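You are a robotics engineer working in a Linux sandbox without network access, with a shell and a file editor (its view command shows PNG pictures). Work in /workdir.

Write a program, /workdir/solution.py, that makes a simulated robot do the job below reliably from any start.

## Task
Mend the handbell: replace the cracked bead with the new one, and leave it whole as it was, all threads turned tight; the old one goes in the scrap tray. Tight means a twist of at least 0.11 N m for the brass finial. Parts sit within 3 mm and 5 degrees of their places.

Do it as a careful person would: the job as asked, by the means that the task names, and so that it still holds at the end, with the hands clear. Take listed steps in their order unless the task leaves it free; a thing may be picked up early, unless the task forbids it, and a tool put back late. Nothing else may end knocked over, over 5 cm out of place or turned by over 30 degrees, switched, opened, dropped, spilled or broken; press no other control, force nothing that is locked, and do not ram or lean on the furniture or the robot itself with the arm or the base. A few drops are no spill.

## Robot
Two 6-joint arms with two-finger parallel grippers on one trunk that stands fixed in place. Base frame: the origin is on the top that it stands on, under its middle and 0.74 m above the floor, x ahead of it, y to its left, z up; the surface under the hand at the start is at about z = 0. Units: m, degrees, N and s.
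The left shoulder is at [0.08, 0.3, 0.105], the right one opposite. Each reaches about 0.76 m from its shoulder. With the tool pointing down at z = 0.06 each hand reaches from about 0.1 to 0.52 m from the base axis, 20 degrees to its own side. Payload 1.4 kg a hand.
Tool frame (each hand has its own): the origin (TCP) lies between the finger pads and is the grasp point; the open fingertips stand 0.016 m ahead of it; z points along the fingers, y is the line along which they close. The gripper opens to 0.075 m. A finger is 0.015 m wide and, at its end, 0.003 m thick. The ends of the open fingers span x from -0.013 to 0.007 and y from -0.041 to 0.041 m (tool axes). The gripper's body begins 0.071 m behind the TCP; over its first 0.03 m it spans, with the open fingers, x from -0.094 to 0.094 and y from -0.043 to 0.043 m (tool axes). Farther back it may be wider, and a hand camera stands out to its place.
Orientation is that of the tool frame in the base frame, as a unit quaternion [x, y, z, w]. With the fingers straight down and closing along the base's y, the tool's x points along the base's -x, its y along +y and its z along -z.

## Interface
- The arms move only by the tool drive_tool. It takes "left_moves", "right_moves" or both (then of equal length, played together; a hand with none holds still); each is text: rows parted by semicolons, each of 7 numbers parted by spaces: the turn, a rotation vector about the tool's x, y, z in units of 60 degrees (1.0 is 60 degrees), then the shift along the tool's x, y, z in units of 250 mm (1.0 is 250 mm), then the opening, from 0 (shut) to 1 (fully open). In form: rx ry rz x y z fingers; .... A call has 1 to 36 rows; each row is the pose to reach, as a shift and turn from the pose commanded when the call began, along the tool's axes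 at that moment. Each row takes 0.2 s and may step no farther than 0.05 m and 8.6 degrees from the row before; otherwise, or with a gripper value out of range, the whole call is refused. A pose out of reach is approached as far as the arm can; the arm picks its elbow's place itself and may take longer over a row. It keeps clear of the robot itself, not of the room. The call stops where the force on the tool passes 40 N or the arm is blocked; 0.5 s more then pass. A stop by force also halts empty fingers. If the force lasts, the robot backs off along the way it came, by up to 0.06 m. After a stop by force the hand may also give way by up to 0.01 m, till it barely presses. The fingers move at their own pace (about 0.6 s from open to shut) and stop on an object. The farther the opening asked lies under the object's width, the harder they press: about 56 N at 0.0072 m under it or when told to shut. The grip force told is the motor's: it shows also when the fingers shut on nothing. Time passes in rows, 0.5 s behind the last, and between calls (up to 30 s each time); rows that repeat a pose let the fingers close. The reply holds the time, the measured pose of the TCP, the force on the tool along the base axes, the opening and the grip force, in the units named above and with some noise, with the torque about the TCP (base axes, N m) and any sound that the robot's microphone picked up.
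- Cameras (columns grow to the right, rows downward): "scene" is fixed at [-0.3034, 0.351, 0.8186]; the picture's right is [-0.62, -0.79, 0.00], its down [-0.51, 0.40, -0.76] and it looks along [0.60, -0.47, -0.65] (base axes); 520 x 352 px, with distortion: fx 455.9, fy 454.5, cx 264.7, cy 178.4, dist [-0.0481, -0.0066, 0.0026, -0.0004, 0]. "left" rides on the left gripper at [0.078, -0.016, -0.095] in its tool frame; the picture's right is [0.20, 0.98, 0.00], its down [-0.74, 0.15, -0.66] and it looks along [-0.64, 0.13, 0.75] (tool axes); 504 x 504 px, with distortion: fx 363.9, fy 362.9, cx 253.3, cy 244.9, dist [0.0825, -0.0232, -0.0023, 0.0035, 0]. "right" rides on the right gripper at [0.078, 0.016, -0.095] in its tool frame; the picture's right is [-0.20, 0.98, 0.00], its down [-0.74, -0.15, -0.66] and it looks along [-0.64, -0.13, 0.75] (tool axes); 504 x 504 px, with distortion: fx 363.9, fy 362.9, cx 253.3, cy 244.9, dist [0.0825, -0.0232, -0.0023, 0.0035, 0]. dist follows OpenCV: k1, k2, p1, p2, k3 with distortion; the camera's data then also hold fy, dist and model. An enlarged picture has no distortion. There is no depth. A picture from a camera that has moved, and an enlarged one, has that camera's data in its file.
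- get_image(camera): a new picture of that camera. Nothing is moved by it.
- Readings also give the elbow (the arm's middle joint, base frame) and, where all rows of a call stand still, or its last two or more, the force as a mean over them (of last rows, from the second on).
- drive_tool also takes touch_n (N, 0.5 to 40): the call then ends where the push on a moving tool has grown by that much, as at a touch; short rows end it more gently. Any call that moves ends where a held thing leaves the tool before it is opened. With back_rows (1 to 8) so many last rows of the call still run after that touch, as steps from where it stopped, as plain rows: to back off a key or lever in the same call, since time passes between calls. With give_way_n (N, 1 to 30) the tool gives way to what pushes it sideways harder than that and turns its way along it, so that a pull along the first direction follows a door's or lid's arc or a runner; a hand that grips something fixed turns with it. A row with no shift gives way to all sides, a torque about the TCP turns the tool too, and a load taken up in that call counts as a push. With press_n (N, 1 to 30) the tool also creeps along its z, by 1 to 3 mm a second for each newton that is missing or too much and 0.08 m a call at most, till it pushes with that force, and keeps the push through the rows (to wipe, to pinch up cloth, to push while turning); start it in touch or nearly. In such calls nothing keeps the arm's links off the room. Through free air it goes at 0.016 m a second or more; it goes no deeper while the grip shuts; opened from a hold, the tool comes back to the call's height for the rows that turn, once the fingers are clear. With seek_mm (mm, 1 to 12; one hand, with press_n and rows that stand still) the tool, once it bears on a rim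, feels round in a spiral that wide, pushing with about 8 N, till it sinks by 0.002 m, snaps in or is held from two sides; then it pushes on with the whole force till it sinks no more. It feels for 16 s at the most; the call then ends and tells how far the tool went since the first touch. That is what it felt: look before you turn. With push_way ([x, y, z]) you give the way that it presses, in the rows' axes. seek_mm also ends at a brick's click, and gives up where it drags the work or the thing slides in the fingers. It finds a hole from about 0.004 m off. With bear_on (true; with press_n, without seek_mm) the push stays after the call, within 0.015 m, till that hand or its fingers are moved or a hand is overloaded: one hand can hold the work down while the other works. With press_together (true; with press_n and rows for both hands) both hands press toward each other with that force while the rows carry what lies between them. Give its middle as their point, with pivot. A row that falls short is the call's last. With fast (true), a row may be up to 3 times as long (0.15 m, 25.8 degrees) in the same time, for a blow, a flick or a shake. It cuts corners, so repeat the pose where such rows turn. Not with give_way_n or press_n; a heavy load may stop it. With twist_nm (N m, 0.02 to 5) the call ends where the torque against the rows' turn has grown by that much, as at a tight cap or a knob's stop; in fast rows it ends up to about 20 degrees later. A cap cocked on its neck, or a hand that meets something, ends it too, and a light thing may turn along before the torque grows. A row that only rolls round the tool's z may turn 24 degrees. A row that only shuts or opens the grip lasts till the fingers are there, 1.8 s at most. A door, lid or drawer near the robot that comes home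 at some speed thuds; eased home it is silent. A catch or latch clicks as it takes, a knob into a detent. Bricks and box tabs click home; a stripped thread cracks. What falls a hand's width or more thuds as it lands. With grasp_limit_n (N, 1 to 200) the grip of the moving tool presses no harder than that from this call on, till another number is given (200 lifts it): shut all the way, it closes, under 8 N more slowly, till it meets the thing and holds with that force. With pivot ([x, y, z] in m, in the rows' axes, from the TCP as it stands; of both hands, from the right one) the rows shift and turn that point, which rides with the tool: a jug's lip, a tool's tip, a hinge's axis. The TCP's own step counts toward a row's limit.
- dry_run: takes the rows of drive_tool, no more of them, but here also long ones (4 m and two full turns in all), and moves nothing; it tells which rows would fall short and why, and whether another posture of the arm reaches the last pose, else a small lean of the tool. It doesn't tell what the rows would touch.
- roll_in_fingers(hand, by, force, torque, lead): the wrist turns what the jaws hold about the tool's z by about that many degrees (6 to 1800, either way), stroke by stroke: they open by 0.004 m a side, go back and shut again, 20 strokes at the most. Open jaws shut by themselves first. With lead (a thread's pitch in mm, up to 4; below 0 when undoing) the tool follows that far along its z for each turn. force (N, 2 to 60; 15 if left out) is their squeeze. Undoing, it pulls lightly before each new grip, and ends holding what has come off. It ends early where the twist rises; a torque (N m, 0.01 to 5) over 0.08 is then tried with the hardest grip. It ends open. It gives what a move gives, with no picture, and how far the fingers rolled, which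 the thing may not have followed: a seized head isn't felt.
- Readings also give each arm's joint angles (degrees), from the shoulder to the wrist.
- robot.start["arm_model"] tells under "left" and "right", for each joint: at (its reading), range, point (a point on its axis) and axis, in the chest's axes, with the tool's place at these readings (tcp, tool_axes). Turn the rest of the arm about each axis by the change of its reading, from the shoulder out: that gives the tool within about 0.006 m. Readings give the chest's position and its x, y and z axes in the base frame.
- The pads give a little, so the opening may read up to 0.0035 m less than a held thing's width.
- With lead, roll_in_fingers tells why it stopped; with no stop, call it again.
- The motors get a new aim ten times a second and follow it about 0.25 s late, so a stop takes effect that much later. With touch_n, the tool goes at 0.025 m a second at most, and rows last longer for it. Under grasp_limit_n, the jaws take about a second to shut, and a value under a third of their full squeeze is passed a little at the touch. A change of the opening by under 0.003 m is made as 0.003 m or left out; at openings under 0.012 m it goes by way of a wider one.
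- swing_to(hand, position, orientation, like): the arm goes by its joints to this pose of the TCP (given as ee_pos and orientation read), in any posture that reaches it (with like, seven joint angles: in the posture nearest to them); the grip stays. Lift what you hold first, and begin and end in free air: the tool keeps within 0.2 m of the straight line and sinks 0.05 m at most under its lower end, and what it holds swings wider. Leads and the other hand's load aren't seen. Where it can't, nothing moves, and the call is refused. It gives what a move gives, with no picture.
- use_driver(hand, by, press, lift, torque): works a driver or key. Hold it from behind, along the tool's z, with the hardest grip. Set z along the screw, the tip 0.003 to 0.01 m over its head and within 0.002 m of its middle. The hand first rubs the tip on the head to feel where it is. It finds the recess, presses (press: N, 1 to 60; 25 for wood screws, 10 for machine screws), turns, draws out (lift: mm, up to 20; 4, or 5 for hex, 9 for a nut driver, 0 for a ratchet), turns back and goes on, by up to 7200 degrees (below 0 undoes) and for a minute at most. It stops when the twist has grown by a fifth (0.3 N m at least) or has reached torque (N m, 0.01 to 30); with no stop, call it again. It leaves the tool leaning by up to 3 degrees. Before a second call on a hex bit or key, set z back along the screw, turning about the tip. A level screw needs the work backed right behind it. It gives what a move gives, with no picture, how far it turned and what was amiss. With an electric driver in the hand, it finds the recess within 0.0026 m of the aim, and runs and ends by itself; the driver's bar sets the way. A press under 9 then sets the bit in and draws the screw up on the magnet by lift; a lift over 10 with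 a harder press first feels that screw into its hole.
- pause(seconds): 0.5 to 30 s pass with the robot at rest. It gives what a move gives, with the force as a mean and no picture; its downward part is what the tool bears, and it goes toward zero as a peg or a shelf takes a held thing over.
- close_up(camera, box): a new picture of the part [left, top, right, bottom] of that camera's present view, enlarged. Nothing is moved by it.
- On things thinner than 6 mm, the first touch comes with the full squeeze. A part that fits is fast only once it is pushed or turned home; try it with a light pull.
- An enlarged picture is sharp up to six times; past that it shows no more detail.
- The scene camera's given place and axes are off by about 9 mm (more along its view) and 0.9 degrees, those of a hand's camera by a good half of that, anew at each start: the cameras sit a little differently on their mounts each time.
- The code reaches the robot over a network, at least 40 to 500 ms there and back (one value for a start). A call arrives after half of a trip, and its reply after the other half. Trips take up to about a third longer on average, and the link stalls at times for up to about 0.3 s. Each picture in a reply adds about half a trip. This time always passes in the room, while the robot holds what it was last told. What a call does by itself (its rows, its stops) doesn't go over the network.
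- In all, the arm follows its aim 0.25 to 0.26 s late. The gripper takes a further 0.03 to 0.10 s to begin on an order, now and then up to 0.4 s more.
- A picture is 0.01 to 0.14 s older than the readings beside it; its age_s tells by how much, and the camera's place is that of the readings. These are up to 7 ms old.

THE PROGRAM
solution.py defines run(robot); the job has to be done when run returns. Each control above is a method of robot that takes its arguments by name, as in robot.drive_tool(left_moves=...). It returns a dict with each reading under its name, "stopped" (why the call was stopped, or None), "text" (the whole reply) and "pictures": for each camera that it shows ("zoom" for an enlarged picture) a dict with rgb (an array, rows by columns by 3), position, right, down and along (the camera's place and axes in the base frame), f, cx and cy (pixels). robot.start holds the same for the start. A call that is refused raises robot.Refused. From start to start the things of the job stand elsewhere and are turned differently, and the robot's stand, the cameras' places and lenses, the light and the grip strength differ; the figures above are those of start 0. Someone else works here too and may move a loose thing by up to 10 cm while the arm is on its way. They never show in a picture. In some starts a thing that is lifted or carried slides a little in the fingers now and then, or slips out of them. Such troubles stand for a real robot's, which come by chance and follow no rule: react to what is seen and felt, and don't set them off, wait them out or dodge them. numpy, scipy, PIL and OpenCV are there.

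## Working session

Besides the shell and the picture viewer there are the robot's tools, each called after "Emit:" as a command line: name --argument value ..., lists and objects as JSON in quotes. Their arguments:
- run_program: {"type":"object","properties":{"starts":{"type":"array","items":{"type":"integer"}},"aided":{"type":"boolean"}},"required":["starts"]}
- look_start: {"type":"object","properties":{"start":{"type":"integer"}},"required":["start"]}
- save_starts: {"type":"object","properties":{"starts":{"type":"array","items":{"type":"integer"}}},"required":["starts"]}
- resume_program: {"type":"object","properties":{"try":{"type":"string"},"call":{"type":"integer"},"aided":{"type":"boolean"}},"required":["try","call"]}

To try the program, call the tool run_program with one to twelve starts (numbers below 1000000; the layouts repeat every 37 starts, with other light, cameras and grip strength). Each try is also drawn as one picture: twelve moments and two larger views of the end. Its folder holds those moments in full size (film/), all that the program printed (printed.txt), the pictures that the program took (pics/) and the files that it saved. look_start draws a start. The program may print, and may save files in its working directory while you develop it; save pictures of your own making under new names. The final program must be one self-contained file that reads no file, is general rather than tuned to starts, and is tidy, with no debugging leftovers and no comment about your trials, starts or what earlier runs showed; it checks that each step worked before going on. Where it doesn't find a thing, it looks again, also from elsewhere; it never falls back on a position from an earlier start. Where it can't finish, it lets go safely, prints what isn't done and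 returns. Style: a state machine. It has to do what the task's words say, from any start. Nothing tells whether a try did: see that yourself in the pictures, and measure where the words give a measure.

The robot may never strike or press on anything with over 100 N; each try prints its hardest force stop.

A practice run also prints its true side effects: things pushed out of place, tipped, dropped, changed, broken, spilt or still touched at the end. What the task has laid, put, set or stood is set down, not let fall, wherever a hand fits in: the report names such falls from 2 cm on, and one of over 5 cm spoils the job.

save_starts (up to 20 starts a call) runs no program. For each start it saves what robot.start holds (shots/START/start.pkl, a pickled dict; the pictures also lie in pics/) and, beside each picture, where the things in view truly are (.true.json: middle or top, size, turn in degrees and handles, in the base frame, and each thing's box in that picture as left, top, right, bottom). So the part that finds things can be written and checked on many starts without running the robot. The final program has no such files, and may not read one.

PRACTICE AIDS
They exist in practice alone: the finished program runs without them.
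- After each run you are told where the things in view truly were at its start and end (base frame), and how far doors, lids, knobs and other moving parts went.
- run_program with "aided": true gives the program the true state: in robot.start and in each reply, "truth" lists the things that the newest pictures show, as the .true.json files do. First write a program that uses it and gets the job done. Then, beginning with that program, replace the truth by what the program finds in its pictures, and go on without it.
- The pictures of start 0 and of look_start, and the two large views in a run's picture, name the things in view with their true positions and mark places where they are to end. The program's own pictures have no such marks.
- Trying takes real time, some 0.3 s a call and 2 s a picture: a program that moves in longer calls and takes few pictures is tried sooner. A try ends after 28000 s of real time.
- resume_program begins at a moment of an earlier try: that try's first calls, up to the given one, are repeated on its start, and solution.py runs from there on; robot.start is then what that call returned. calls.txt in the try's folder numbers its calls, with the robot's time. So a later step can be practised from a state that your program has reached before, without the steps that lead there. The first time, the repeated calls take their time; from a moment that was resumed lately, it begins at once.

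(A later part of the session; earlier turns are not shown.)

```bash
cd /workdir && cat src/b_vision.py
```

```text
# ---------------------------------------------------------------- the things and their shapes

def lathe(points):
    """The outline of a turned shape from (radius, height) pairs in mm, closed on its axis."""
    return np.array([(0, points[0][1]), *points, (0, points[-1][1])], float) * MM


def mirrored(lower, height):
    return lathe(lower + [(r, height - z) for r, z in lower[::-1] if 2 * z < height])


BODY = lathe([(37.6, 0), (34.7, 4.1), (29.5, 12.7), (25.1, 23.6), (22.4, 38), (20.3, 49.5),
              (15.3, 56.6), (8.7, 59.9), (8.7, 62)])
ROD = lathe([(2.4, 62), (2.4, 153.3), (1.9, 154)])
BALL = mirrored([(6.7, 0), (9.3, 2), (11, 4), (12.3, 6), (13.3, 9), (13.6, 12)], 24)
FLUTED = mirrored([(7, 0), (9.8, 2.5)], 10)
BARREL = mirrored([(6.8, 0), (8.5, 4), (9.4, 8), (9.7, 12.5)], 25)
FACETED = mirrored([(6.6, 0), (9.9, 2), (11.7, 4.5), (12, 7.5)], 15)
KNOB = lathe([(7, 0), (7, 2.6), (12.2, 7.4), (12.2, 16.8), (9.9, 20.7), (5, 23.7), (1, 24)])
SHOULDER, TIP = BODY[-1, 1], ROD[-1, 1]

# Hue and its tolerance in degrees, and the least saturation.
HUES = {"gold": (43, 12, 0.36), "orange": (21, 12, 0.45), "green": (135, 35, 0.3),
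        "purple": (272, 28, 0.25), "red": (0, 11, 0.4)}


# ---------------------------------------------------------------- seeing

def sample(image, pixels):
    grid = pixels.reshape(len(pixels), -1, 2).astype("f4")
    values = cv2.remap(image, grid, None, cv2.INTER_LINEAR, borderMode=cv2.BORDER_REPLICATE)
    return values.reshape(pixels.shape[:-1] + image.shape[2:])


def colour_cast(picture):
    rgb = picture["rgb"].reshape(-1, 3).astype("f4") + 1
    grey = rgb[(rgb.min(1) > 0.72 * rgb.max(1)) & (rgb.mean(1) > 70) & (rgb.max(1) < 250)]
    return np.median(grey / grey.mean(1, keepdims=True), 0) if len(grey) > 500 else np.ones(3, "f4")


def camera_pose(picture):
    axes = np.array([picture["right"], picture["down"], picture["along"]]).T
    return np.array(picture["position"]), Rotation.from_matrix(axes).as_matrix()


class View:
    """A picture without distortion or colour cast, and where it was taken from."""

    def __init__(self, picture, cast):
        rgb = np.ascontiguousarray(picture["rgb"])
        self.f, self.centre = picture["f"], np.array([picture["cx"], picture["cy"]], float)
        self.size = np.array(rgb.shape[1::-1])
        if "dist" in picture:
            given, ideal = (np.array([[self.f, 0, self.centre[0]], [0, fy, self.centre[1]], [0, 0, 1]])
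                            for fy in (picture["fy"], self.f))
            maps = cv2.initUndistortRectifyMap(given, np.array(picture["dist"], float), None, ideal,
                                               rgb.shape[1::-1], cv2.CV_32FC1)
            rgb = cv2.remap(rgb, *maps, cv2.INTER_CUBIC, borderMode=cv2.BORDER_REPLICATE)
        self.rgb = ((rgb.astype("f4") + 1) / cast).astype("f4")
        self.grey = self.rgb.mean(2)
        self.pos, self.R = camera_pose(picture)
        self.joints = None
        self.colours = {}

    def pixel(self, points):
        d = (points - self.pos) @ self.R
        return self.centre + self.f * d[..., :2] / np.maximum(d[..., 2:], 1e-3)

    def ray(self, pixels):
        d = (np.asarray(pixels) - self.centre) / self.f
        return unit(np.concatenate([d, np.ones_like(d[..., :1])], -1) @ self.R.T)

    def on_level(self, pixels, height):
        d = self.ray(pixels)
        return self.pos + d * (height - self.pos[2]) / np.minimum(d[..., 2:], -1e-3)

    def holds(self, pixels, border=3):
        return ((pixels > border) & (pixels < self.size - 1 - border)).all(-1)

    def colour(self, name):
        """How well each pixel matches the colour, from 0 to 1."""
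        if name not in self.colours:
            hsv = cv2.cvtColor(cv2.GaussianBlur(self.rgb, (0, 0), 0.7), cv2.COLOR_RGB2HSV)
            hue, tolerance, saturation = HUES[name]
            off = np.abs((hsv[..., 0] - hue + 180) % 360 - 180)
            self.colours[name] = (np.clip((tolerance - off) / 4 + 0.5, 0, 1)
                                  * np.clip((hsv[..., 1] - saturation) / 0.16 + 0.5, 0, 1)
                                  * np.clip((hsv[..., 2] - 15) / 10, 0, 1)).astype("f4")
        return self.colours[name]

    def silhouette(self, shapes, foot, axis):
        mask = np.zeros(self.grey.shape, "u1")
        angles = np.linspace(0, 2 * np.pi, 40, endpoint=False)
        ring = np.c_[np.cos(angles), np.sin(angles)] @ across(axis).T
        for outline, _ in shapes:
            rings = self.pixel(foot + outline[:, 0, None, None] * ring + outline[:, 1, None, None] * axis)
            rings = np.round(np.clip(rings, -5000, 5000) * 8).astype("i4")
            for k in range(len(outline) - 1):
                cv2.fillConvexPoly(mask, cv2.convexHull(rings[k:k + 2].reshape(-1, 2)), 1, shift=3)
        return mask


def contour(outline, foot, axis, eye, step):
    """Points on the rim of a turned shape as the eye sees it, and their outward normals."""
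    height = (eye - foot) @ axis
    toward = eye - foot - height * axis
    distance, toward = norm(toward), unit(toward)
    edges = np.diff(outline, axis=0)
    lengths = np.linalg.norm(edges, axis=1)
    normals = np.c_[edges[:, 1], -edges[:, 0]] / lengths[:, None]
    grazing = ((outline[:-1] - [0, height]) * normals).sum(1) / (normals[:, 0] * distance + 1e-12)
    angles = np.arccos(np.clip(grazing, -1, 1))
    rows = []
    for k, edge in enumerate(edges):
        if abs(grazing[k]) < 1:
            count = int(lengths[k] / step + 0.7)
            rows += [(*(outline[k] + (i + 0.5) / count * edge), angles[k], *normals[k]) for i in range(count)]
        if k and edges[k - 1, 0] * edge[1] > edges[k - 1, 1] * edge[0]:
            sweep = angles[k] - angles[k - 1]
            count = int(abs(sweep) * outline[k, 0] / step + 0.6)
            for i in range(count):
                angle = angles[k - 1] + (i + 0.5) / count * sweep
                normal = np.array([height - outline[k, 1], outline[k, 0] - distance * np.cos(angle)])
                rows.append((*outline[k], angle, *(normal * np.sign(normal @ (normals[k] + normals[k - 1])))))
    rows = np.array(rows).reshape(-1, 5)
    r, z, angle, outward, upward = np.vstack([rows, rows * [1, 1, -1, 1, 1]]).T[:, :, None]
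    radial = np.cos(angle) * toward + np.sin(angle) * np.cross(axis, toward)
    return foot + r * radial + z * axis, unit(outward * radial + upward * axis)


def colour_edges(view, colour, pixels, normals, reach, width):
    """How far along each normal the colour ends, in pixels, and whether it clearly does."""
    half = int(2 * width)
    steps = np.arange(-int(2 * reach) - half, int(2 * reach) + half + 1) / 2
    sums = np.cumsum(sample(view.colour(colour), pixels[:, None] + steps[:, None] * normals[:, None]), 1)
    drop = (2 * sums[:, half:-half] - sums[:, :-2 * half] - sums[:, 2 * half:]) / half
    steps = steps[half:-half]
    best = np.argmax(drop - 0.15 * (steps / reach) ** 2, 1)
    offsets = steps[best] + 0.25
    near = np.arange(-3, 3.01, 0.5)
    rgb = sample(view.rgb, pixels[:, None] + (offsets[:, None] + near)[..., None] * normals[:, None])
    inner, outer = rgb[:, :2].mean(1), rgb[:, -2:].mean(1)
    tint = inner - outer - 0.7 * (inner - outer).mean(1, keepdims=True)
    share = ((rgb - outer[:, None]) * tint[:, None]).sum(2) / (((inner - outer) * tint).sum(1)[:, None] + 1e-6)
    return offsets + np.clip(share, 0, 1).sum(1) * 0.5 - 3.25, drop[np.arange(len(best)), best] > 0.5


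def find_edges(view, shapes, foot, axis, reach, hidden):
    """Rim points of the shapes, their normals and matches in the picture, and how many were sought."""
    covered = view.silhouette(shapes, foot, axis)
    found, sought = [], 0
    for outline, colour in shapes:
        if colour not in HUES:
            continue
        scale = view.f / norm(foot + outline[:, 1].mean() * axis - view.pos)
        points, outward = contour(outline, foot, axis, view.pos, float(np.clip(4 / scale, 0.7 * MM, 2 * MM)))
        pixels = view.pixel(points)
        normals = unit(view.pixel(points + 1e-4 * outward) - pixels)
        seen = view.holds(pixels, 5)
        if seen.any():
            seen &= (sample(covered, pixels + 2 * normals) == 0) & (sample(hidden, pixels) == 0)
        if not seen.any():
            continue
        points, pixels, normals = points[seen], pixels[seen], normals[seen]
        offsets, clear = colour_edges(view, colour, pixels, normals, max(reach * scale, 2.5),
                                      max(4, 0.8 * MM * scale))
        sought += len(points)
        found.append((points[clear], normals[clear], (pixels + offsets[:, None] * normals)[clear]))
    return [np.concatenate(column) for column in zip(*found)], sought


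def spread(point, foot, axis, shift, tilt):
    """The covariance of (foot, lean) that comes of a shift and of a tilt about a point."""
    lean = across(axis)
    turns = np.vstack([np.cross(np.eye(3), foot - point).T, lean.T @ np.cross(np.eye(3), axis).T])
    covariance = tilt ** 2 * turns @ turns.T
    covariance[:3, :3] += shift
    return covariance


class Sighting:
    """The pose of a turned thing as one picture gives it."""

    def __init__(self, view, foot, axis, covariance, matched, share):
        self.view, self.foot, self.axis, self.covariance = view, foot, axis, covariance
        self.matched, self.share = matched, share

    def blend(self, foot, axis, shift, tilt):
        """The pose that best fits both the picture and what was known, with its covariance."""
        lean = across(self.axis)
        known = spread(foot, foot, self.axis, shift, tilt)
        gain = self.covariance @ np.linalg.inv(self.covariance + known)
        change = gain @ np.r_[foot - self.foot, axis @ lean]
        return self.foot + change[:3], unit(self.axis + lean @ change[3:])


def fit(view, shapes, foot, axis, reach, hidden=None, tilt=0.1):
    """Fits the rims of turned shapes to a picture, from a guess within about reach."""
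    hidden = np.zeros(view.grey.shape, "u1") if hidden is None else hidden
    height = np.mean([outline[:, 1].mean() for outline, _ in shapes])
    middle, guess, upright = foot + height * axis, foot + height * axis, axis
    scale = view.f / norm(middle - view.pos)
    fine = max(0.5, 0.12 * MM * scale)
    stiffness = np.diag(np.array([0.03] * 3 + [tilt] * 2) ** -2.0)
    for reach in np.geomspace(reach, 1.2 * MM, 3 + int(reach / (2.5 * MM))):
        edges, sought = find_edges(view, shapes, middle - height * axis, axis, reach, hidden)
        if not edges or len(edges[0]) < 8:
            return None
        points, normals, targets = edges
        lean, arms = across(axis), points - middle
        moves = [np.broadcast_to(e, arms.shape) for e in np.eye(3)] + [np.cross(np.cross(axis, e), arms) for e in lean.T]
        pixels = view.pixel(points)
        J = np.array([((view.pixel(points + 1e-5 * move) - pixels) * normals).sum(1) / 1e-5 for move in moves]).T
        gaps, drift = ((pixels - targets) * normals).sum(1), np.r_[middle - guess, -upright @ lean]
        change = np.zeros(5)
        for k in range(6):
            misses = gaps + J @ change
            weights = 0.075 / fine ** 2 / (1 + (misses / max(fine, 0.6 * reach * scale * 0.6 ** k)) ** 2) ** 2
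            information = J.T @ (weights[:, None] * J) + stiffness
            change = -np.linalg.solve(information, J.T @ (weights * gaps) + stiffness @ drift)
        middle, axis = middle + change[:3], unit(axis + lean @ change[3:])
    foot, ray = middle - height * axis, middle - view.pos
    to_foot = np.eye(5)
    to_foot[:3, 3:] = -height * lean
    covariance = (to_foot @ np.linalg.inv(information) @ to_foot.T
                  + spread(middle, foot, axis, 0.007 ** 2 * np.outer(ray, ray) + (0.1 * MM) ** 2 * np.eye(3), 0.25 * DEG))
    matched = int((np.abs(gaps + J @ change) < 2 * fine).sum())
    return Sighting(view, foot, axis, covariance, matched, matched / sought)


def likeness(view, shapes, places):
    """How much the picture looks as if the shapes stood upright at each of the places."""
    rays = unit(places - view.pos)
    side = unit(np.cross(rays, UP))
    above = np.cross(side, rays)
    total, count = np.zeros(len(places)), np.zeros(len(places))
    for outline, colour in shapes:
        if colour not in HUES or outline[:, 0].max() < 5 * MM:
            continue
        height = (outline[0, 1] + outline[-1, 1]) / 2
        radius = np.interp(height, outline[1:-1, 1], outline[1:-1, 0])
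        middles = places + height * UP
        inner = [0 * side, 0.65 * side, -0.65 * side]
        outer = [1.5 * side, -1.5 * side] if len(shapes) == 1 else [1.9 * side, -1.9 * side]
        if len(shapes) == 1:
            inner, outer = inner + [0.55 * above, -0.55 * above], outer + [1.7 * above, -1.7 * above]
        match = [np.mean([sample(view.colour(colour), view.pixel(middles + radius * way)[None])[0] for way in ways], 0)
                 for ways in (inner, outer)]
        seen = view.holds(view.pixel(middles))
        total += seen * (match[0] - match[1])
        count += 1
    return total / np.maximum(count, 1)


def candidates(view, shapes, centre, extent, least=0.45):
    """The likeliest places on the table round a centre, best first, each with its score."""
    step = max(3 * MM, extent / 85)
    offsets = np.arange(-extent, extent, step)
    grid = flat(centre) + np.dstack([*np.meshgrid(offsets, offsets), np.zeros((len(offsets),) * 2)])
    score = likeness(view, shapes, grid.reshape(-1, 3)).reshape(grid.shape[:2]).astype("f4")
    score = cv2.GaussianBlur(score, (0, 0), 0.7)
    found = []
    while score.max() > least and len(found) < 5:
        place = grid[np.unravel_index(score.argmax(), score.shape)]
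        found.append((place, float(score.max())))
        score[np.linalg.norm(grid - place, axis=2) < 0.025] = 0
    return found


def find_tray(view):
    """The middle of the red tray, if the picture shows all of it."""
    mask = cv2.morphologyEx((view.colour("red") > 0.5).astype("u1"), cv2.MORPH_CLOSE, np.ones((5, 5), "u1"))
    for blob in cv2.findContours(mask, cv2.RETR_EXTERNAL, cv2.CHAIN_APPROX_NONE)[0]:
        pixels = blob[:, 0].astype(float)
        if len(pixels) < 40 or not view.holds(pixels, 1).all():
            continue
        middle, sides, _ = cv2.minAreaRect(view.on_level(pixels, 0.013)[:, :2].astype("f4"))
        if 0.065 < min(sides) < 0.135 and 0.095 < max(sides) < 0.17 and norm(middle) < 0.6:
            return flat(middle)
    return None


def find_fingertip(view, guess, closing):
    """The pixel of the point of a dark finger, looked for round a guess of its place."""
    ahead = unit(np.cross(closing, guess - view.pos))
    ahead *= np.sign(view.pixel(guess)[1] - view.pixel(guess + MM * ahead)[1])
    steps = np.arange(-170, 170) * 0.1 * MM
    pixels = view.pixel(guess + steps[None, :, None] * closing - steps[:, None, None] * ahead)
    grey = sample(view.grey, pixels)
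    dark, light = np.percentile(grey[-30:], 15), np.median(grey[:170])
    mask = cv2.morphologyEx((grey < dark + 0.4 * (light - dark)).astype("u1"), cv2.MORPH_OPEN, np.ones((7, 7), "u1"))
    count, labels, boxes, _ = cv2.connectedComponentsWithStats(mask)
    if count < 2 or light < 1.5 * dark:
        return None
    finger = np.bincount(labels[-1], minlength=count)[1:].argmax() + 1
    top = boxes[finger, cv2.CC_STAT_TOP]
    if not 6 < top < 310 or not 15 < (labels[top + 12] == finger).sum() < 70:
        return None
    return pixels[top, int(np.flatnonzero(labels[top + 12] == finger).mean())]
```

```bash
cd /workdir && cat src/c_arm.py
```

```text
# ---------------------------------------------------------------- the arms

class Trouble(Exception):
    """A step did not work."""


FULL_OPENING = 0.075
FRICTION_LAG = np.array([0.07, 0.1, 0.1, 0.43, 0.42, 0.45]) * DEG
FINGER_POINT = np.array([0.006, 0.0012, 0.0155])
GIVE = 0.5 * MM  # per newton

# What the readings miss: six joint offsets, three sags per N m, the camera's shift and its turn.
USUAL_ERRORS = np.r_[np.zeros(6), np.array([0.1, 0.3, 0.6]) * DEG, np.zeros(6)]
ERROR_RANGE = np.r_[np.array([1.2, 1.5, 2, 3, 2, 3, 0.15, 0.25, 0.5]) * DEG, [7 * MM] * 3, [0.45 * DEG] * 3]


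def between(start, end, step, angle):
    """Poses along the straight way from one pose to another, without the first."""
    spin = turn_vector(end[1] @ start[1].T)
    count = int(np.ceil(max(norm(end[0] - start[0]) / step, norm(spin) / angle, 1)))
    return [(start[0] + (end[0] - start[0]) * k, turn(spin * k) @ start[1]) for k in np.arange(1, count + 1) / count]


class Arm:
    """One arm with its camera. It learns from pictures what its readings miss, and takes true poses."""

    def __init__(self, robot, hand):
        self.robot, self.hand = robot, hand
        self.chain = Chain(robot.start, hand)
        self.base, self.side = self.chain.base, 1 if hand == "left" else -1
        self.errors = USUAL_ERRORS.copy()
        self.fingertips, self.sightings = [], []
        self.read(robot.start)
        picture = robot.start["pictures"][hand]
        position, axes = camera_pose(picture)
        p, R = self.reading
        self.mount = R.T @ (position - p), R.T @ axes
        self.lens = picture["f"], np.array([picture["cx"], picture["cy"]]), picture["rgb"].shape[0]
        self.cast = colour_cast(picture)
        self.aim, self.aim_known = self.reading, False
        self.lag, self.opening = np.zeros(6), FULL_OPENING

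    # Readings and true poses

    def read(self, reply):
        def value(name):
            return np.array(reply[f"{self.hand}_{name}"])

        self.reading = value("ee_pos"), Rotation.from_quat(value("orientation")).as_matrix()
        self.joints = self.chain.inverse(*self.reading, np.radians(value("joint angles"))[Chain.JOINTS])[0]
        self.width, self.force, self.torque = float(value("grip_width")), value("ft_force"), value("wrist_torque")

    def offsets(self, q):
        return self.errors[:6] + np.r_[0, self.errors[6:9] * self.chain.weight_torques(q)[1:4], 0, 0]

    @property
    def true_joints(self):
        return self.joints + self.offsets(self.joints)

    @property
    def pose(self):
        return self.chain.forward(self.true_joints)[:2]

    def camera(self, joints):
        p, R = self.chain.forward(joints + self.offsets(joints))[:2]
        return p + R @ (self.mount[0] + self.errors[9:12]), R @ turn(self.errors[12:]) @ self.mount[1]

    def solve(self, p, R, q=None, margin=2 * DEG):
        """The true joint angles for a pose, or None if it is out of reach."""
        if q is None:
            q = self.chain.home.copy()
            q[0] = bearing(p - self.base)
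        q, met = self.chain.inverse(p, R, q)
        read = q - self.errors[:6]
        return q if met and (read > self.chain.limits[:, 0] + margin).all() and (read < self.chain.limits[:, 1] - margin).all() else None

    # Moving

    def rows(self, poses, openings):
        """The rows that lead through true poses, with the pose aimed at last and the lag allowed for."""
        q, lag, rows = self.true_joints, self.lag, []
        for (p, R), opening in zip(poses, openings):
            wanted = self.chain.inverse(p, R, q)[0]
            lag, q = np.clip(lag + 6 * (wanted - q), -FRICTION_LAG, FRICTION_LAG), wanted
            aim = self.chain.forward(q - self.offsets(q - self.offsets(q)) + lag)[:2]
            numbers = [*turn_vector(self.aim[1].T @ aim[1]) / (60 * DEG), *self.aim[1].T @ (aim[0] - self.aim[0]) / 0.25,
                       min(opening / FULL_OPENING, 1)]
            rows.append(" ".join(f"{number:.5f}" for number in numbers))
        return ";".join(rows), aim, lag

    def can_follow(self, poses):
        poses = poses[::-1][::len(poses) // 36 + 1][::-1]
        rows = self.rows(poses, [max(self.opening, self.width)] * len(poses))[0]
        return "every row is in reach" in self.robot.dry_run(**{self.hand + "_moves": rows})

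    def drive(self, poses, opening=None, free=True, **options):
        """Leads the tool through poses; returns why it stopped early, or None. Free: nothing is touched."""
        self.opening = self.opening if opening is None else opening
        for first in range(0, len(poses), 36):
            part = poses[first:first + 36]
            rows, self.aim, self.lag = self.rows(part, [self.opening] * len(part))
            reply = self.robot.drive_tool(**{self.hand + "_moves": rows}, **options)
            self.read(reply)
            if reply["stopped"]:
                self.aim, self.aim_known = self.reading, False
                return reply["stopped"]
        if free:
            (p, R), (at, axes) = poses[-1], self.pose
            trust = 0.35 if self.aim_known else 1.0
            if norm(at - p) < 0.02:
                self.aim = self.aim[0] + trust * (at - p), turn(trust * turn_vector(axes @ R.T)) @ self.aim[1]
                self.aim_known = True
        return None

    def go(self, p, R, opening=None, step=0.02, free=True, **options):
        """Goes straight to a pose; returns how far the tool ends from it."""
        stopped = self.drive(between(self.pose, (p, R), step, 6 * DEG) + [(p, R)], opening, free, **options)
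        if stopped and self.opening:
            raise Trouble(f"the {self.hand} arm was stopped: {stopped}")
        return self.pose[0] - p

    def settle(self, p, R, within, opening=None, step=0.02):
        """Goes to a pose in free air and corrects until it is that close."""
        for _ in range(5):
            if norm(self.go(p, R, opening, step)) < within:
                break

    def fingers(self, opening, rows=3, **options):
        """Moves the fingers alone."""
        self.opening = opening
        row = f"0 0 0 0 0 0 {min(opening / FULL_OPENING, 1):.4f}"
        self.read(self.robot.drive_tool(**{self.hand + "_moves": ";".join([row] * rows)}, **options))

    # Looking

    def look(self, points=None):
        """A picture from the hand, enlarged to the points if any are given."""
        if points is None:
            picture = self.robot.get_image(camera=self.hand)["pictures"][self.hand]
        else:
            f, centre, size = self.lens
            position, axes = self.camera(self.joints)
            d = (points - position) @ axes
            pixels = np.clip(centre + f * d[:, :2] / np.maximum(d[:, 2:], 0.01), 0, size)
            half = int(np.clip(np.ptp(pixels, axis=0).max() / 2, size / 10, size / 2))
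            x, y = np.clip((pixels.min(0) + pixels.max(0)) / 2, half, size - half).astype(int).tolist()
            reply = self.robot.close_up(camera=self.hand, box=[x - half, y - half, x + half, y + half])
            picture = reply["pictures"]["zoom"]
        view = View(picture, self.cast)
        if points is not None:
            # An enlarged picture may look another way than the camera; its lens keeps that turn.
            pass
        R = view.R @ self.mount[1].T
        view.joints = self.chain.inverse(view.pos - R @ self.mount[0], R, self.joints)[0]
        return self.place(view)

    def place(self, view):
        view.pos, view.R = self.camera(view.joints)
        return view

    # Learning

    def note_fingertips(self, view):
        """Keeps the directions in which a picture shows the points of the open fingers."""
        p, R = self.chain.forward(view.joints + self.offsets(view.joints))[:2]
        points = [FINGER_POINT * [1, side, 1] + [0, side * self.width / 2, 0] for side in (-1, 1)]
        pixels = [find_fingertip(view, p + R @ point, R[:, 1]) for point in points]
        if all(pixel is not None for pixel in pixels):
            rays = view.ray(np.array(pixels)) @ R
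            lengths, miss = np.linalg.lstsq(np.c_[-rays[0], rays[1]], points[1] - points[0], rcond=None)[:2]
            if miss[0] < (1.5 * MM) ** 2:
                self.fingertips.append((points, (np.array(pixels) - view.centre) / view.f))

    def note_bell(self, sighting, stand):
        """Keeps a sighting of the bell; those with the same stand saw it in the same place."""
        view = sighting.view
        covariance = sighting.covariance + spread(view.pos, sighting.foot, UP, (0.5 * MM) ** 2 * np.eye(3), 0.12 * DEG)
        self.sightings.append((view.joints, view.R.T @ (sighting.foot - view.pos), view.R.T @ sighting.axis,
                               np.linalg.inv(np.linalg.cholesky(covariance)), stand))

    def fingertip_misses(self, errors):
        points, slopes = (np.median(column, axis=0) for column in zip(*self.fingertips))
        d = (points - self.mount[0] - errors[9:12]) @ turn(errors[12:]) @ self.mount[1]
        return (d[:, :2] - slopes * d[:, 2:]).ravel() / (0.15 * MM)

    def learn(self, rounds=3):
        """Fits the errors so that the bell is always seen upright on the table; returns its last place."""
        stands = sorted({sighting[-1] for sighting in self.sightings})
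        places, size = {}, len(self.errors)
        for _ in range(rounds):
            blocks = [np.c_[np.diag(1 / ERROR_RANGE), np.zeros((size, 2 * len(stands))), (self.errors - USUAL_ERRORS) / ERROR_RANGE]]
            if self.fingertips:
                misses = self.fingertip_misses(self.errors)
                J = np.array([(self.fingertip_misses(self.errors + 1e-6 * e) - misses) / 1e-6 for e in np.eye(size)]).T
                blocks.append(np.c_[J, np.zeros((4, 2 * len(stands))), misses])
            for joints, foot, axis, whiten, stand in self.sightings:
                position, axes = self.camera(joints)
                foot, axis = position + axes @ foot, axes @ axis
                _, R, points, hinges = self.chain.forward(joints + self.offsets(joints))
                by_joint = np.c_[np.cross(hinges, foot - points), np.cross(hinges, axis)[:, :2]]
                J = np.zeros((size + 2 * len(stands), 5))
                J[:6], J[6:9] = by_joint, by_joint[1:4] * self.chain.weight_torques(joints)[1:4, None]
                J[9:12, :3], J[12:15] = R.T, np.c_[np.cross(R.T, foot - position), np.cross(R.T, axis)[:, :2]]
                J[size + 2 * stands.index(stand):][:2, :2] = -np.eye(2)
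                block = whiten @ np.c_[J.T, np.r_[foot - places.setdefault(stand, flat(foot)), axis[:2]]]
                blocks.append(block / (1 + (norm(block[:, -1]) / 6) ** 2) ** 0.25)
            system = np.vstack(blocks)
            change = -np.linalg.lstsq(system[:, :-1], system[:, -1], rcond=None)[0]
            self.errors = self.errors + change[:size]
            for stand, shift in zip(stands, change[size:].reshape(-1, 2)):
                places[stand] = places[stand] + flat(shift)
        return places[stands[-1]] if stands else None
```

```bash
cd /workdir && cat lay.py && cat e9.py && cat mont.py && ls shots/1 shots/1/pics && ls runs && ls runs/018_start1 | head -30
```

```text
import json,glob,numpy as np
def layout(s):
    T={}
    for c in ('scene','left','right'):
        d=json.load(open(f'/workdir/shots/{s}/pics/000_{c}.true.json'))
        for t in (d['things'] if isinstance(d,dict) else d):
            if t['name']=='leaflet' and t['centre'][1]>0.5: continue
            T.setdefault(t['name'],t)
    return T
if __name__=='__main__':
  for s in range(37):
    T=layout(s); g=lambda n:np.array(T[n].get('centre',T[n].get('top'))[:2]) if n in T else np.full(2,np.nan)
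    b=g('brass bell') if 'brass bell' in T else g('brass finial'); n=g('new bead'); t=g('scrap tray') if 'scrap tray' in T else g('scrap'); l=g('leaflet'); y=np.radians(T.get('leaflet',{'yaw':0})['yaw']); nn=np.array([-np.sin(y),np.cos(y)])
    R=np.array([0.06,-0.3]); L=R*[1,-1]; d=lambda a,b:np.linalg.norm(a-b); az=lambda a:np.degrees(np.arctan2(*(a-R)[::-1]))
    print('%2d bell %5.2f %5.2f R %.2f az %3.0f L %.2f | bead %5.2f %5.2f R %.2f az %3.0f L %.2f tobell %.3f | tray %5.2f %5.2f R %.2f L %.2f tobell %.2f | foot: bell %.2f bead %.2f tray %.2f'%(s,*b,d(b,R),az(b),d(b,L),*n,d(n,R),az(n),d(n,L),d(n,b),*t,d(t,R),d(t,L),d(t,b),*[(l-x)@nn-0.096 for x in (b,n,t)]))
def dither(A,p,R,g=None):
    g=A.grip if g is None else g; ax=R@unit([1,1,1.])
    A.path([(p,rotv(ax*np.radians(a))@R,g) for a in (0,2.4,2.4,-1.9,-1.9,1.4,1.4,-1,-1,.6,.6,-.3,0,0)])
    e=A.p-A.cp; A.cp=A.p.copy(); A.cR=A.R.copy(); return e
def run(robot):
    g=Rig(robot); A=g.R; B=g.L; A.dc=np.array([-0.0023,-0.0012,0.0073]); A.grip=0.65
    b=np.array(g.T('brass bell')[0]['centre'])*[1,1,0]; az,e=azim(A,b)
    PIT=10; S=55; rise=4
    parts=STACK[:-1]+[(P(FINIAL,146+rise),'gold')]
    t,a=findbell(g,A,b,parts=parts)
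    for k in range(18):
        parts=STACK[:-1]+[(P(FINIAL,146+rise),'gold')]
        R=rotv(-a*np.radians(S))@align(a)@tool(az,PIT)
        A.go(t+(0.161+rise/1000)*a,R,grip=0.65,hold=2)
        f=fit(see(g,A,'start'),parts,t,a); t,a=f['t'],f['a']; c=t+(0.161+rise/1000)*a
        A.go(c,rotv(-a*np.radians(S))@align(a)@tool(az,PIT)); dither(A,A.cp,A.cR)
        A.go(A.cp,grip=0,hold=4,grasp_limit_n=40); c=A.cp+0.004*A.cR[:,1]*np.sign(0)
        A.path([(A.cp,A.cR,0)]*3+[(A.cp,rotv(a*np.radians(2*S)*i/14)@A.cR,0) for i in range(1,15)],press_n=10,push_way=list(A.cR.T@-a))
        p0=A.p.copy(); A.cp=A.p-0.005*a; print(k,g.n,end=''); tr(g,'brass bell','brass finial')
        A.go(A.cp+0.012*a,hold=2); print('  up',(A.p-p0)*1000,A.f,end=''); tr(g,'brass bell','brass finial')
        if g.T('brass bell')[0]['centre'][2]<0.0785: break
        A.go(A.cp-0.007*a,hold=2)
        A.go(A.cp,grip=0.65,hold=3)
        rise+=0.25
    full(g,A); print(g.n)
    dump(g)
import sys,cv2,numpy as np
def mont(ims,cols,out=None,labels=None):
    h=max(i.shape[0] for i in ims); w=max(i.shape[1] for i in ims)
    rows=(len(ims)+cols-1)//cols
    M=np.zeros((rows*h,cols*w,3),np.uint8)
    for k,i in enumerate(ims):
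        i=i.copy()
        if labels: cv2.putText(i,str(labels[k]),(4,16),cv2.FONT_HERSHEY_SIMPLEX,0.55,(0,255,255),2)
        M[k//cols*h:k//cols*h+i.shape[0],k%cols*w:k%cols*w+i.shape[1]]=i
    if out: cv2.imwrite(out,M)
    return M
if __name__=='__main__':
    out=sys.argv[1]; cols=int(sys.argv[2]); sc=float(sys.argv[3])
    fs=sys.argv[4:]
    mont([cv2.resize(cv2.imread(f),None,fx=sc,fy=sc,interpolation=cv2.INTER_AREA) for f in fs],cols,out,[f.split('/')[-1][:-4] for f in fs])
shots/1:
pics
start.pkl

shots/1/pics:
000_left.json
000_left.png
000_left.true.json
000_right.json
000_right.png
000_right.true.json
000_scene.json
000_scene.png
000_scene.true.json
002_start1
004_start11
005_start3
006_start11
007_start1
007_start11
007_start34
008_start22
009_start1
010_start22
011_start1
011_start11
011_start29
011_start3
011_start34
011_start36
012_start1
013_start1
014_start1
015_start1
015_start3
016_start1
017_start1
018_start1
019_start1
020_start1
021_start3
021_start34
022_start3
calls.txt
film
film.png
log.pkl
pics
printed.txt
solution.py
```

View /workdir/start0/pics/000_scene.png

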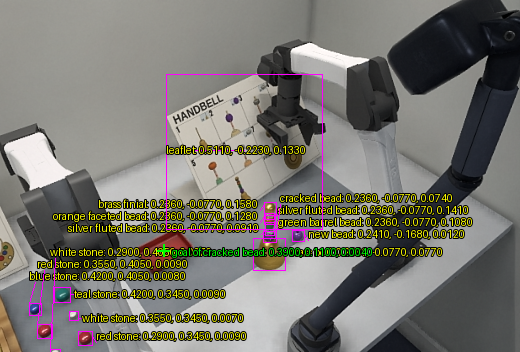

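```bash
cd /workdir && python lay.py && python -c "
import pickle,json
s=pickle.load(open('shots/1/start.pkl','rb'))
print({k:(v if k not in ('pictures','text') else '...') for k,v in s.items()})
print(json.load(open('shots/1/pics/000_scene.true.json')))
"; ls runs/018_start1/pics | tail -8
```

```text
 0 bell  0.24 -0.08 R 0.28 az  52 L 0.42 | bead  0.24 -0.17 R 0.22 az  36 L 0.50 tobell 0.091 | tray  0.39  0.11 R 0.53 L 0.38 tobell 0.24 | foot: bell 0.15 bead 0.16 tray -0.03
 1 bell  0.26 -0.14 R 0.26 az  39 L 0.48 | bead  0.21 -0.17 R 0.20 az  41 L 0.49 tobell 0.056 | tray  0.36  0.05 R 0.46 L 0.39 tobell 0.21 | foot: bell 0.19 bead 0.24 tray 0.09
 2 bell  0.17 -0.03 R 0.29 az  68 L 0.34 | bead  0.26 -0.13 R 0.26 az  41 L 0.47 tobell 0.137 | tray  0.13  0.14 R 0.45 L 0.17 tobell 0.17 | foot: bell 0.22 bead 0.21 tray 0.15
 3 bell  0.34 -0.10 R 0.34 az  36 L 0.48 | bead  0.31 -0.19 R 0.27 az  24 L 0.55 tobell 0.097 | tray  0.28  0.04 R 0.41 L 0.35 tobell 0.14 | foot: bell 0.16 bead 0.19 tray 0.22
 4 bell  0.32 -0.36 R 0.27 az -13 L 0.71 | bead  0.24 -0.37 R 0.19 az -21 L 0.69 tobell 0.083 | tray  0.31 -0.17 R 0.29 L 0.53 tobell 0.19 | foot: bell 0.12 bead 0.20 tray 0.10
 5 bell  0.19 -0.10 R 0.24 az  57 L 0.42 | bead  0.12 -0.14 R 0.17 az  69 L 0.45 tobell 0.088 | tray  0.29  0.06 R 0.43 L 0.33 tobell 0.18 | foot: bell 0.23 bead 0.30 tray 0.15
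 6 bell  0.24 -0.10 R 0.27 az  48 L 0.44 | bead  0.22 -0.22 R 0.18 az  27 L 0.54 tobell 0.122 | tray  0.24  0.16 R 0.49 L 0.23 tobell 0.26 | foot: bell 0.11 bead 0.15 tray 0.07
 7 bell  0.13 -0.05 R 0.26 az  74 L 0.35 | bead  0.10 -0.18 R 0.13 az  73 L 0.48 tobell 0.134 | tray  0.30 -0.12 R 0.30 L 0.49 tobell 0.19 | foot: bell 0.26 bead 0.30 tray 0.09
 8 bell  0.17 -0.07 R 0.25 az  65 L 0.39 | bead  0.24 -0.09 R 0.28 az  50 L 0.43 tobell 0.073 | tray  0.34  0.11 R 0.50 L 0.34 tobell 0.25 | foot: bell 0.29 bead 0.22 tray 0.13
 9 bell  0.18 -0.06 R 0.26 az  64 L 0.38 | bead  0.26 -0.21 R 0.21 az  24 L 0.55 tobell 0.170 | tray   nan   nan R nan L nan tobell nan | foot: bell 0.36 bead 0.24 tray nan
10 bell  0.29 -0.10 R 0.30 az  41 L 0.46 | bead  0.29 -0.15 R 0.27 az  33 L 0.51 tobell 0.051 | tray  0.37  0.05 R 0.47 L 0.40 tobell 0.17 | foot: bell nan bead nan tray nan
11 bell  0.31 -0.10 R 0.32 az  38 L 0.47 | bead  0.31 -0.21 R 0.27 az  19 L 0.57 tobell 0.111 | tray  0.23  0.04 R 0.38 L 0.31 tobell 0.16 | foot: bell 0.11 bead 0.12 tray 0.18
12 bell  0.27 -0.19 R 0.23 az  28 L 0.53 | bead  0.24 -0.37 R 0.19 az -22 L 0.70 tobell 0.184 | tray  0.29  0.01 R 0.39 L 0.37 tobell 0.20 | foot: bell 0.07 bead 0.09 tray 0.04
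13 bell  0.36 -0.21 R 0.31 az  18 L 0.59 | bead  0.41 -0.28 R 0.35 az   4 L 0.68 tobell 0.089 | tray  0.21 -0.08 R 0.27 L 0.41 tobell 0.19 | foot: bell 0.10 bead 0.05 tray 0.24
14 bell  0.28 -0.03 R 0.35 az  51 L 0.40 | bead  0.29 -0.22 R 0.25 az  20 L 0.57 tobell 0.189 | tray  0.14 -0.04 R 0.27 L 0.35 tobell 0.14 | foot: bell 0.10 bead 0.10 tray 0.24
15 bell  0.31 -0.10 R 0.33 az  39 L 0.47 | bead  0.30 -0.19 R 0.26 az  25 L 0.55 tobell 0.096 | tray  0.33  0.09 R 0.48 L 0.34 tobell 0.19 | foot: bell nan bead nan tray nan
16 bell  0.31 -0.08 R 0.33 az  41 L 0.46 | bead  0.25 -0.17 R 0.23 az  34 L 0.51 tobell 0.103 | tray  0.37  0.10 R 0.51 L 0.37 tobell 0.19 | foot: bell 0.18 bead 0.24 tray 0.11
17 bell  0.31 -0.08 R 0.33 az  41 L 0.46 | bead  0.35 -0.14 R 0.33 az  29 L 0.53 tobell 0.070 | tray  0.28  0.04 R 0.41 L 0.33 tobell 0.13 | foot: bell 0.16 bead 0.13 tray 0.16
18 bell  0.20 -0.04 R 0.30 az  63 L 0.36 | bead  0.31 -0.19 R 0.27 az  24 L 0.55 tobell 0.192 | tray  0.34  0.06 R 0.46 L 0.37 tobell 0.17 | foot: bell 0.26 bead 0.18 tray 0.11
19 bell  0.25 -0.08 R 0.29 az  49 L 0.43 | bead  0.20 -0.04 R 0.29 az  62 L 0.37 tobell 0.070 | tray  0.34  0.04 R 0.44 L 0.38 tobell 0.15 | foot: bell 0.17 bead 0.23 tray 0.09
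20 bell  0.24  0.01 R 0.36 az  60 L 0.34 | bead  0.21 -0.21 R 0.17 az  31 L 0.53 tobell 0.226 | tray  0.12 -0.09 R 0.22 L 0.39 tobell 0.16 | foot: bell 0.12 bead 0.12 tray 0.22
21 bell  0.14 -0.09 R 0.23 az  70 L 0.39 | bead  0.23 -0.13 R 0.24 az  46 L 0.46 tobell 0.098 | tray  0.36  0.01 R 0.43 L 0.42 tobell 0.24 | foot: bell 0.32 bead 0.23 tray 0.09
22 bell  0.12 -0.08 R 0.23 az  73 L 0.39 | bead  0.22 -0.12 R 0.24 az  49 L 0.45 tobell 0.102 | tray  0.38 -0.07 R 0.39 L 0.49 tobell 0.26 | foot: bell 0.37 bead 0.27 tray 0.11
23 bell  0.33 -0.20 R 0.29 az  20 L 0.57 | bead  0.33 -0.27 R 0.27 az   6 L 0.63 tobell 0.071 | tray  0.35 -0.03 R 0.40 L 0.44 tobell 0.17 | foot: bell 0.15 bead 0.15 tray 0.13
24 bell  0.14 -0.11 R 0.21 az  66 L 0.42 | bead   nan   nan R nan az nan L nan tobell nan | tray  0.34  0.06 R 0.46 L 0.37 tobell 0.26 | foot: bell 0.27 bead nan tray 0.06
25 bell  0.19  0.01 R 0.34 az  68 L 0.31 | bead  0.29 -0.11 R 0.30 az  39 L 0.47 tobell 0.163 | tray  0.43  0.08 R 0.53 L 0.43 tobell 0.25 | foot: bell nan bead nan tray nan
26 bell  0.15 -0.12 R 0.21 az  64 L 0.43 | bead  0.25 -0.25 R 0.19 az  14 L 0.58 tobell 0.168 | tray  0.24  0.06 R 0.40 L 0.30 tobell 0.20 | foot: bell 0.20 bead 0.08 tray 0.14
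27 bell  0.10 -0.13 R 0.17 az  76 L 0.44 | bead  0.13 -0.21 R 0.11 az  51 L 0.52 tobell 0.084 | tray  0.29  0.06 R 0.43 L 0.33 tobell 0.27 | foot: bell 0.25 bead 0.23 tray 0.06
28 bell  0.19 -0.02 R 0.31 az  65 L 0.35 | bead  0.30 -0.22 R 0.26 az  18 L 0.58 tobell 0.227 | tray  0.39  0.11 R 0.53 L 0.38 tobell 0.24 | foot: bell 0.28 bead 0.22 tray 0.05
29 bell  0.23 -0.12 R 0.25 az  47 L 0.45 | bead  0.28 -0.20 R 0.24 az  24 L 0.55 tobell 0.099 | tray  0.33  0.02 R 0.42 L 0.39 tobell 0.17 | foot: bell 0.22 bead 0.18 tray 0.10
30 bell  0.12 -0.06 R 0.25 az  77 L 0.36 | bead  0.18 -0.24 R 0.14 az  25 L 0.56 tobell 0.195 | tray  0.34  0.01 R 0.42 L 0.40 tobell 0.23 | foot: bell 0.33 bead 0.23 tray 0.12
31 bell  0.27  0.19 R 0.53 az  67 L 0.24 | bead  0.24 -0.03 R 0.33 az  56 L 0.37 tobell 0.216 | tray  0.14  0.04 R 0.34 L 0.27 tobell 0.20 | foot: bell 0.13 bead 0.14 tray 0.25
32 bell  0.28  0.06 R 0.42 az  59 L 0.32 | bead  0.27 -0.09 R 0.30 az  46 L 0.44 tobell 0.151 | tray  0.24  0.21 R 0.54 L 0.20 tobell 0.15 | foot: bell 0.09 bead 0.10 tray 0.12
33 bell  0.14 -0.10 R 0.21 az  68 L 0.41 | bead  0.22 -0.20 R 0.19 az  34 L 0.52 tobell 0.120 | tray  0.33 -0.02 R 0.39 L 0.42 tobell 0.21 | foot: bell 0.38 bead 0.31 tray 0.17
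34 bell  0.31 -0.15 R 0.29 az  31 L 0.51 | bead  0.40 -0.17 R 0.36 az  20 L 0.58 tobell 0.094 | tray  0.42  0.01 R 0.47 L 0.46 tobell 0.19 | foot: bell 0.22 bead 0.13 tray 0.09
35 bell  0.32 -0.32 R 0.26 az  -3 L 0.67 | bead  0.40 -0.32 R 0.34 az  -3 L 0.71 tobell 0.084 | tray  0.40 -0.12 R 0.38 L 0.54 tobell 0.21 | foot: bell 0.19 bead 0.11 tray 0.12
36 bell  0.28 -0.10 R 0.30 az  41 L 0.46 | bead  0.14 -0.23 R 0.10 az  41 L 0.54 tobell 0.194 | tray  0.34  0.06 R 0.46 L 0.37 tobell 0.17 | foot: bell 0.17 bead 0.33 tray 0.10
{'stopped': None, 'text': '...', 'time_s': 0.0, 'left_ee_pos': [0.3997, 0.2966, 0.1224], 'left_orientation': [-0.004, 1.0, -0.004, 0.004], 'left_ft_force': [0.4, 0.3, -0.1], 'left_wrist_torque': [-0.03, -0.03, 0.06], 'left_grip_width': 0.075, 'left_grasp_force': 0.1, 'left_joint angles': [0.3, 24.7, 0.0, 75.0, 79.9, 89.6, 0.7], 'left_elbow': [0.1899, 0.2989, 0.345], 'right_ee_pos': [0.3993, -0.2967, 0.1307], 'right_orientation': [0.005, 1.0, 0.005, 0.003], 'right_ft_force': [0.6, 0.5, 0.0], 'right_wrist_torque': [-0.02, 0.01, 0.03], 'right_grip_width': 0.075, 'right_grasp_force': 0.0, 'right_joint angles': [0.2, 24.9, 0.0, 72.8, 82.0, 89.4, 0.8], 'right_elbow': [0.191, -0.3, 0.3449], 'chest position': [-0.0001, -0.0001, 0.105], 'chest axes': [[1.0, 0.0, 0.0], [0.0, 1.0, 0.0], [0.0, 0.0, 1.0]], 'pictures': '...', 'arm_model': {'left': {'at': [0.29, 24.66, 0.01, 74.99, 79.88, 89.58, 0.69], 'range': [[-148.0, 173.0], [-88.0, 118.0], [0.0, 0.0], [2.0, 175.0], [-88.0, 88.0], [2.0, 178.0], [-118.0, 118.0]], 'point': [[0.06, 0.3, -0.0409], [0.08, 0.2999, 0.0], [0.08, 0.2999, 0.0], [0.1901, 0.2993, 0.24], [0.4417, 0.2981, 0.2581], [0.4818, 0.2979, 0.1844], [0.4426, 0.2978, 0.1488]], 'axis': [[0.0, 0.0, -1.0], [0.005, 1.0, 0.0], [0.0, 0.0, 0.0], [0.005, 1.0,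 0.0], [0.005, 1.0, 0.0], [1.0, -0.005, 0.0083], [-0.0083, 0.0073, 0.9999]], 'slides': [False, False, False, False, False, False, False], 'tcp': [0.3997, 0.2966, 0.0174], 'tool_axes': [[-0.9999, -0.007, -0.0082], [-0.0069, 1.0, -0.0074], [0.0083, -0.0073, -0.9999]]}, 'right': {'at': [0.18, 24.87, 0.0, 72.81, 81.97, 89.43, 0.75], 'range': [[-148.0, 173.0], [-88.0, 118.0], [0.0, 0.0], [2.0, 175.0], [-88.0, 88.0], [2.0, 178.0], [-118.0, 118.0]], 'point': [[0.06, -0.3, -0.0409], [0.08, -0.2999, 0.0], [0.08, -0.2999, 0.0], [0.191, -0.2996, 0.2396], [0.4419, -0.2987, 0.2663], [0.4818, -0.2986, 0.1925], [0.4425, -0.2984, 0.157]], 'axis': [[0.0, 0.0, 1.0], [-0.0032, 1.0, 0.0], [0.0, 0.0, 0.0], [-0.0032, 1.0, 0.0], [-0.0032, 1.0, 0.0], [-1.0, -0.0032, -0.0061], [0.0061, 0.01, -0.9999]], 'slides': [False, False, False, False, False, False, False], 'tcp': [0.3993, -0.2967, 0.0257], 'tool_axes': [[-0.9999, 0.0099, -0.006], [0.0098, 0.9999, 0.0101], [0.0061, 0.01, -0.9999]]}}}
{'time_s': 0.0, 'things': [{'name': 'brass bell', 'centre': [0.26, -0.14, 0.077], 'size': [0.076, 0.076, 0.154], 'yaw': -117.0, 'tilt': 0, 'foot_top_z': [0.0, 0.154], 'box': [254, 191, 287, 221]}, {'name': 'new bead', 'centre': [0.211, -0.167, 0.012], 'size': [0.027, 0.027, 0.024], 'yaw': -90.0, 'tilt': 0, 'foot_top_z': [0.0, 0.024], 'box': [288, 202, 300, 215]}, {'name': 'silver fluted bead', 'centre': [0.26, -0.14, 0.091], 'size': [0.02, 0.02, 0.01], 'yaw': -117.0, 'tilt': 0, 'foot_top_z': [0.086, 0.096], 'box': [266, 188, 276, 193]}, {'name': 'green barrel bead', 'centre': [0.26, -0.14, 0.108], 'size': [0.021, 0.021, 0.025], 'yaw': -117.0, 'tilt': 0, 'foot_top_z': [0.096, 0.121], 'box': [266, 184, 276, 191]}, {'name': 'orange faceted bead', 'centre': [0.26, -0.14, 0.128], 'size': [0.025, 0.025, 0.015], 'yaw':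 -117.0, 'tilt': 0, 'foot_top_z': [0.121, 0.136], 'box': [265, 178, 277, 187]}, {'name': 'brass finial', 'centre': [0.26, -0.14, 0.158], 'size': [0.024, 0.024, 0.024], 'yaw': -117.0, 'tilt': 0, 'foot_top_z': [0.146, 0.17], 'box': [266, 167, 277, 180]}, {'name': 'cracked bead', 'centre': [0.26, -0.14, 0.074], 'size': [0.027, 0.027, 0.024], 'yaw': -117.0, 'tilt': 0, 'foot_top_z': [0.062, 0.086], 'box': [264, 188, 277, 199]}, {'name': 'scrap', 'top': [0.36, 0.048, 0.004], 'size': [0.104, 0.074], 'yaw': 126.0}, {'name': 'teal stone', 'centre': [0.37, 0.445, 0.009], 'size': [0.03, 0.03, 0.018], 'yaw': -90.0, 'tilt': 0, 'foot_top_z': [0.0, 0.018]}, {'name': 'pink bead stock jar', 'centre': [0.63, -0.41, 0.054], 'size': [0.07, 0.07, 0.108], 'yaw': -81.0, 'tilt': 0, 'foot_top_z': [0.0, 0.108], 'box': [217, 31, 240, 67]}, {'name': 'scrap tray', 'centre': [0.36, 0.048, 0.012], 'size': [0.11, 0.08, 0.024], 'yaw': 126.0, 'tilt': 0, 'foot_top_z': [0.0, 0.024], 'box': [158, 209, 202, 261]}, {'name': 'leaflet', 'centre': [0.548, -0.033, 0.133], 'size': [0.42, 0.193, 0.265], 'yaw': -90.0, 'tilt': 0, 'foot_top_z': [0.0, 0.265], 'box': [14, 24, 239, 252]}, {'name': 'leaflet', 'centre': [0.594, 0.69, 0.133], 'size': [0.42, 0.193, 0.265], 'yaw': -90.0, 'tilt': 0, 'foot_top_z': [0.0, 0.265]}]}
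222_right.json
222_right.png
232_right.json
232_right.png
242_right.json
242_right.png
248_right.json
248_right.png
```

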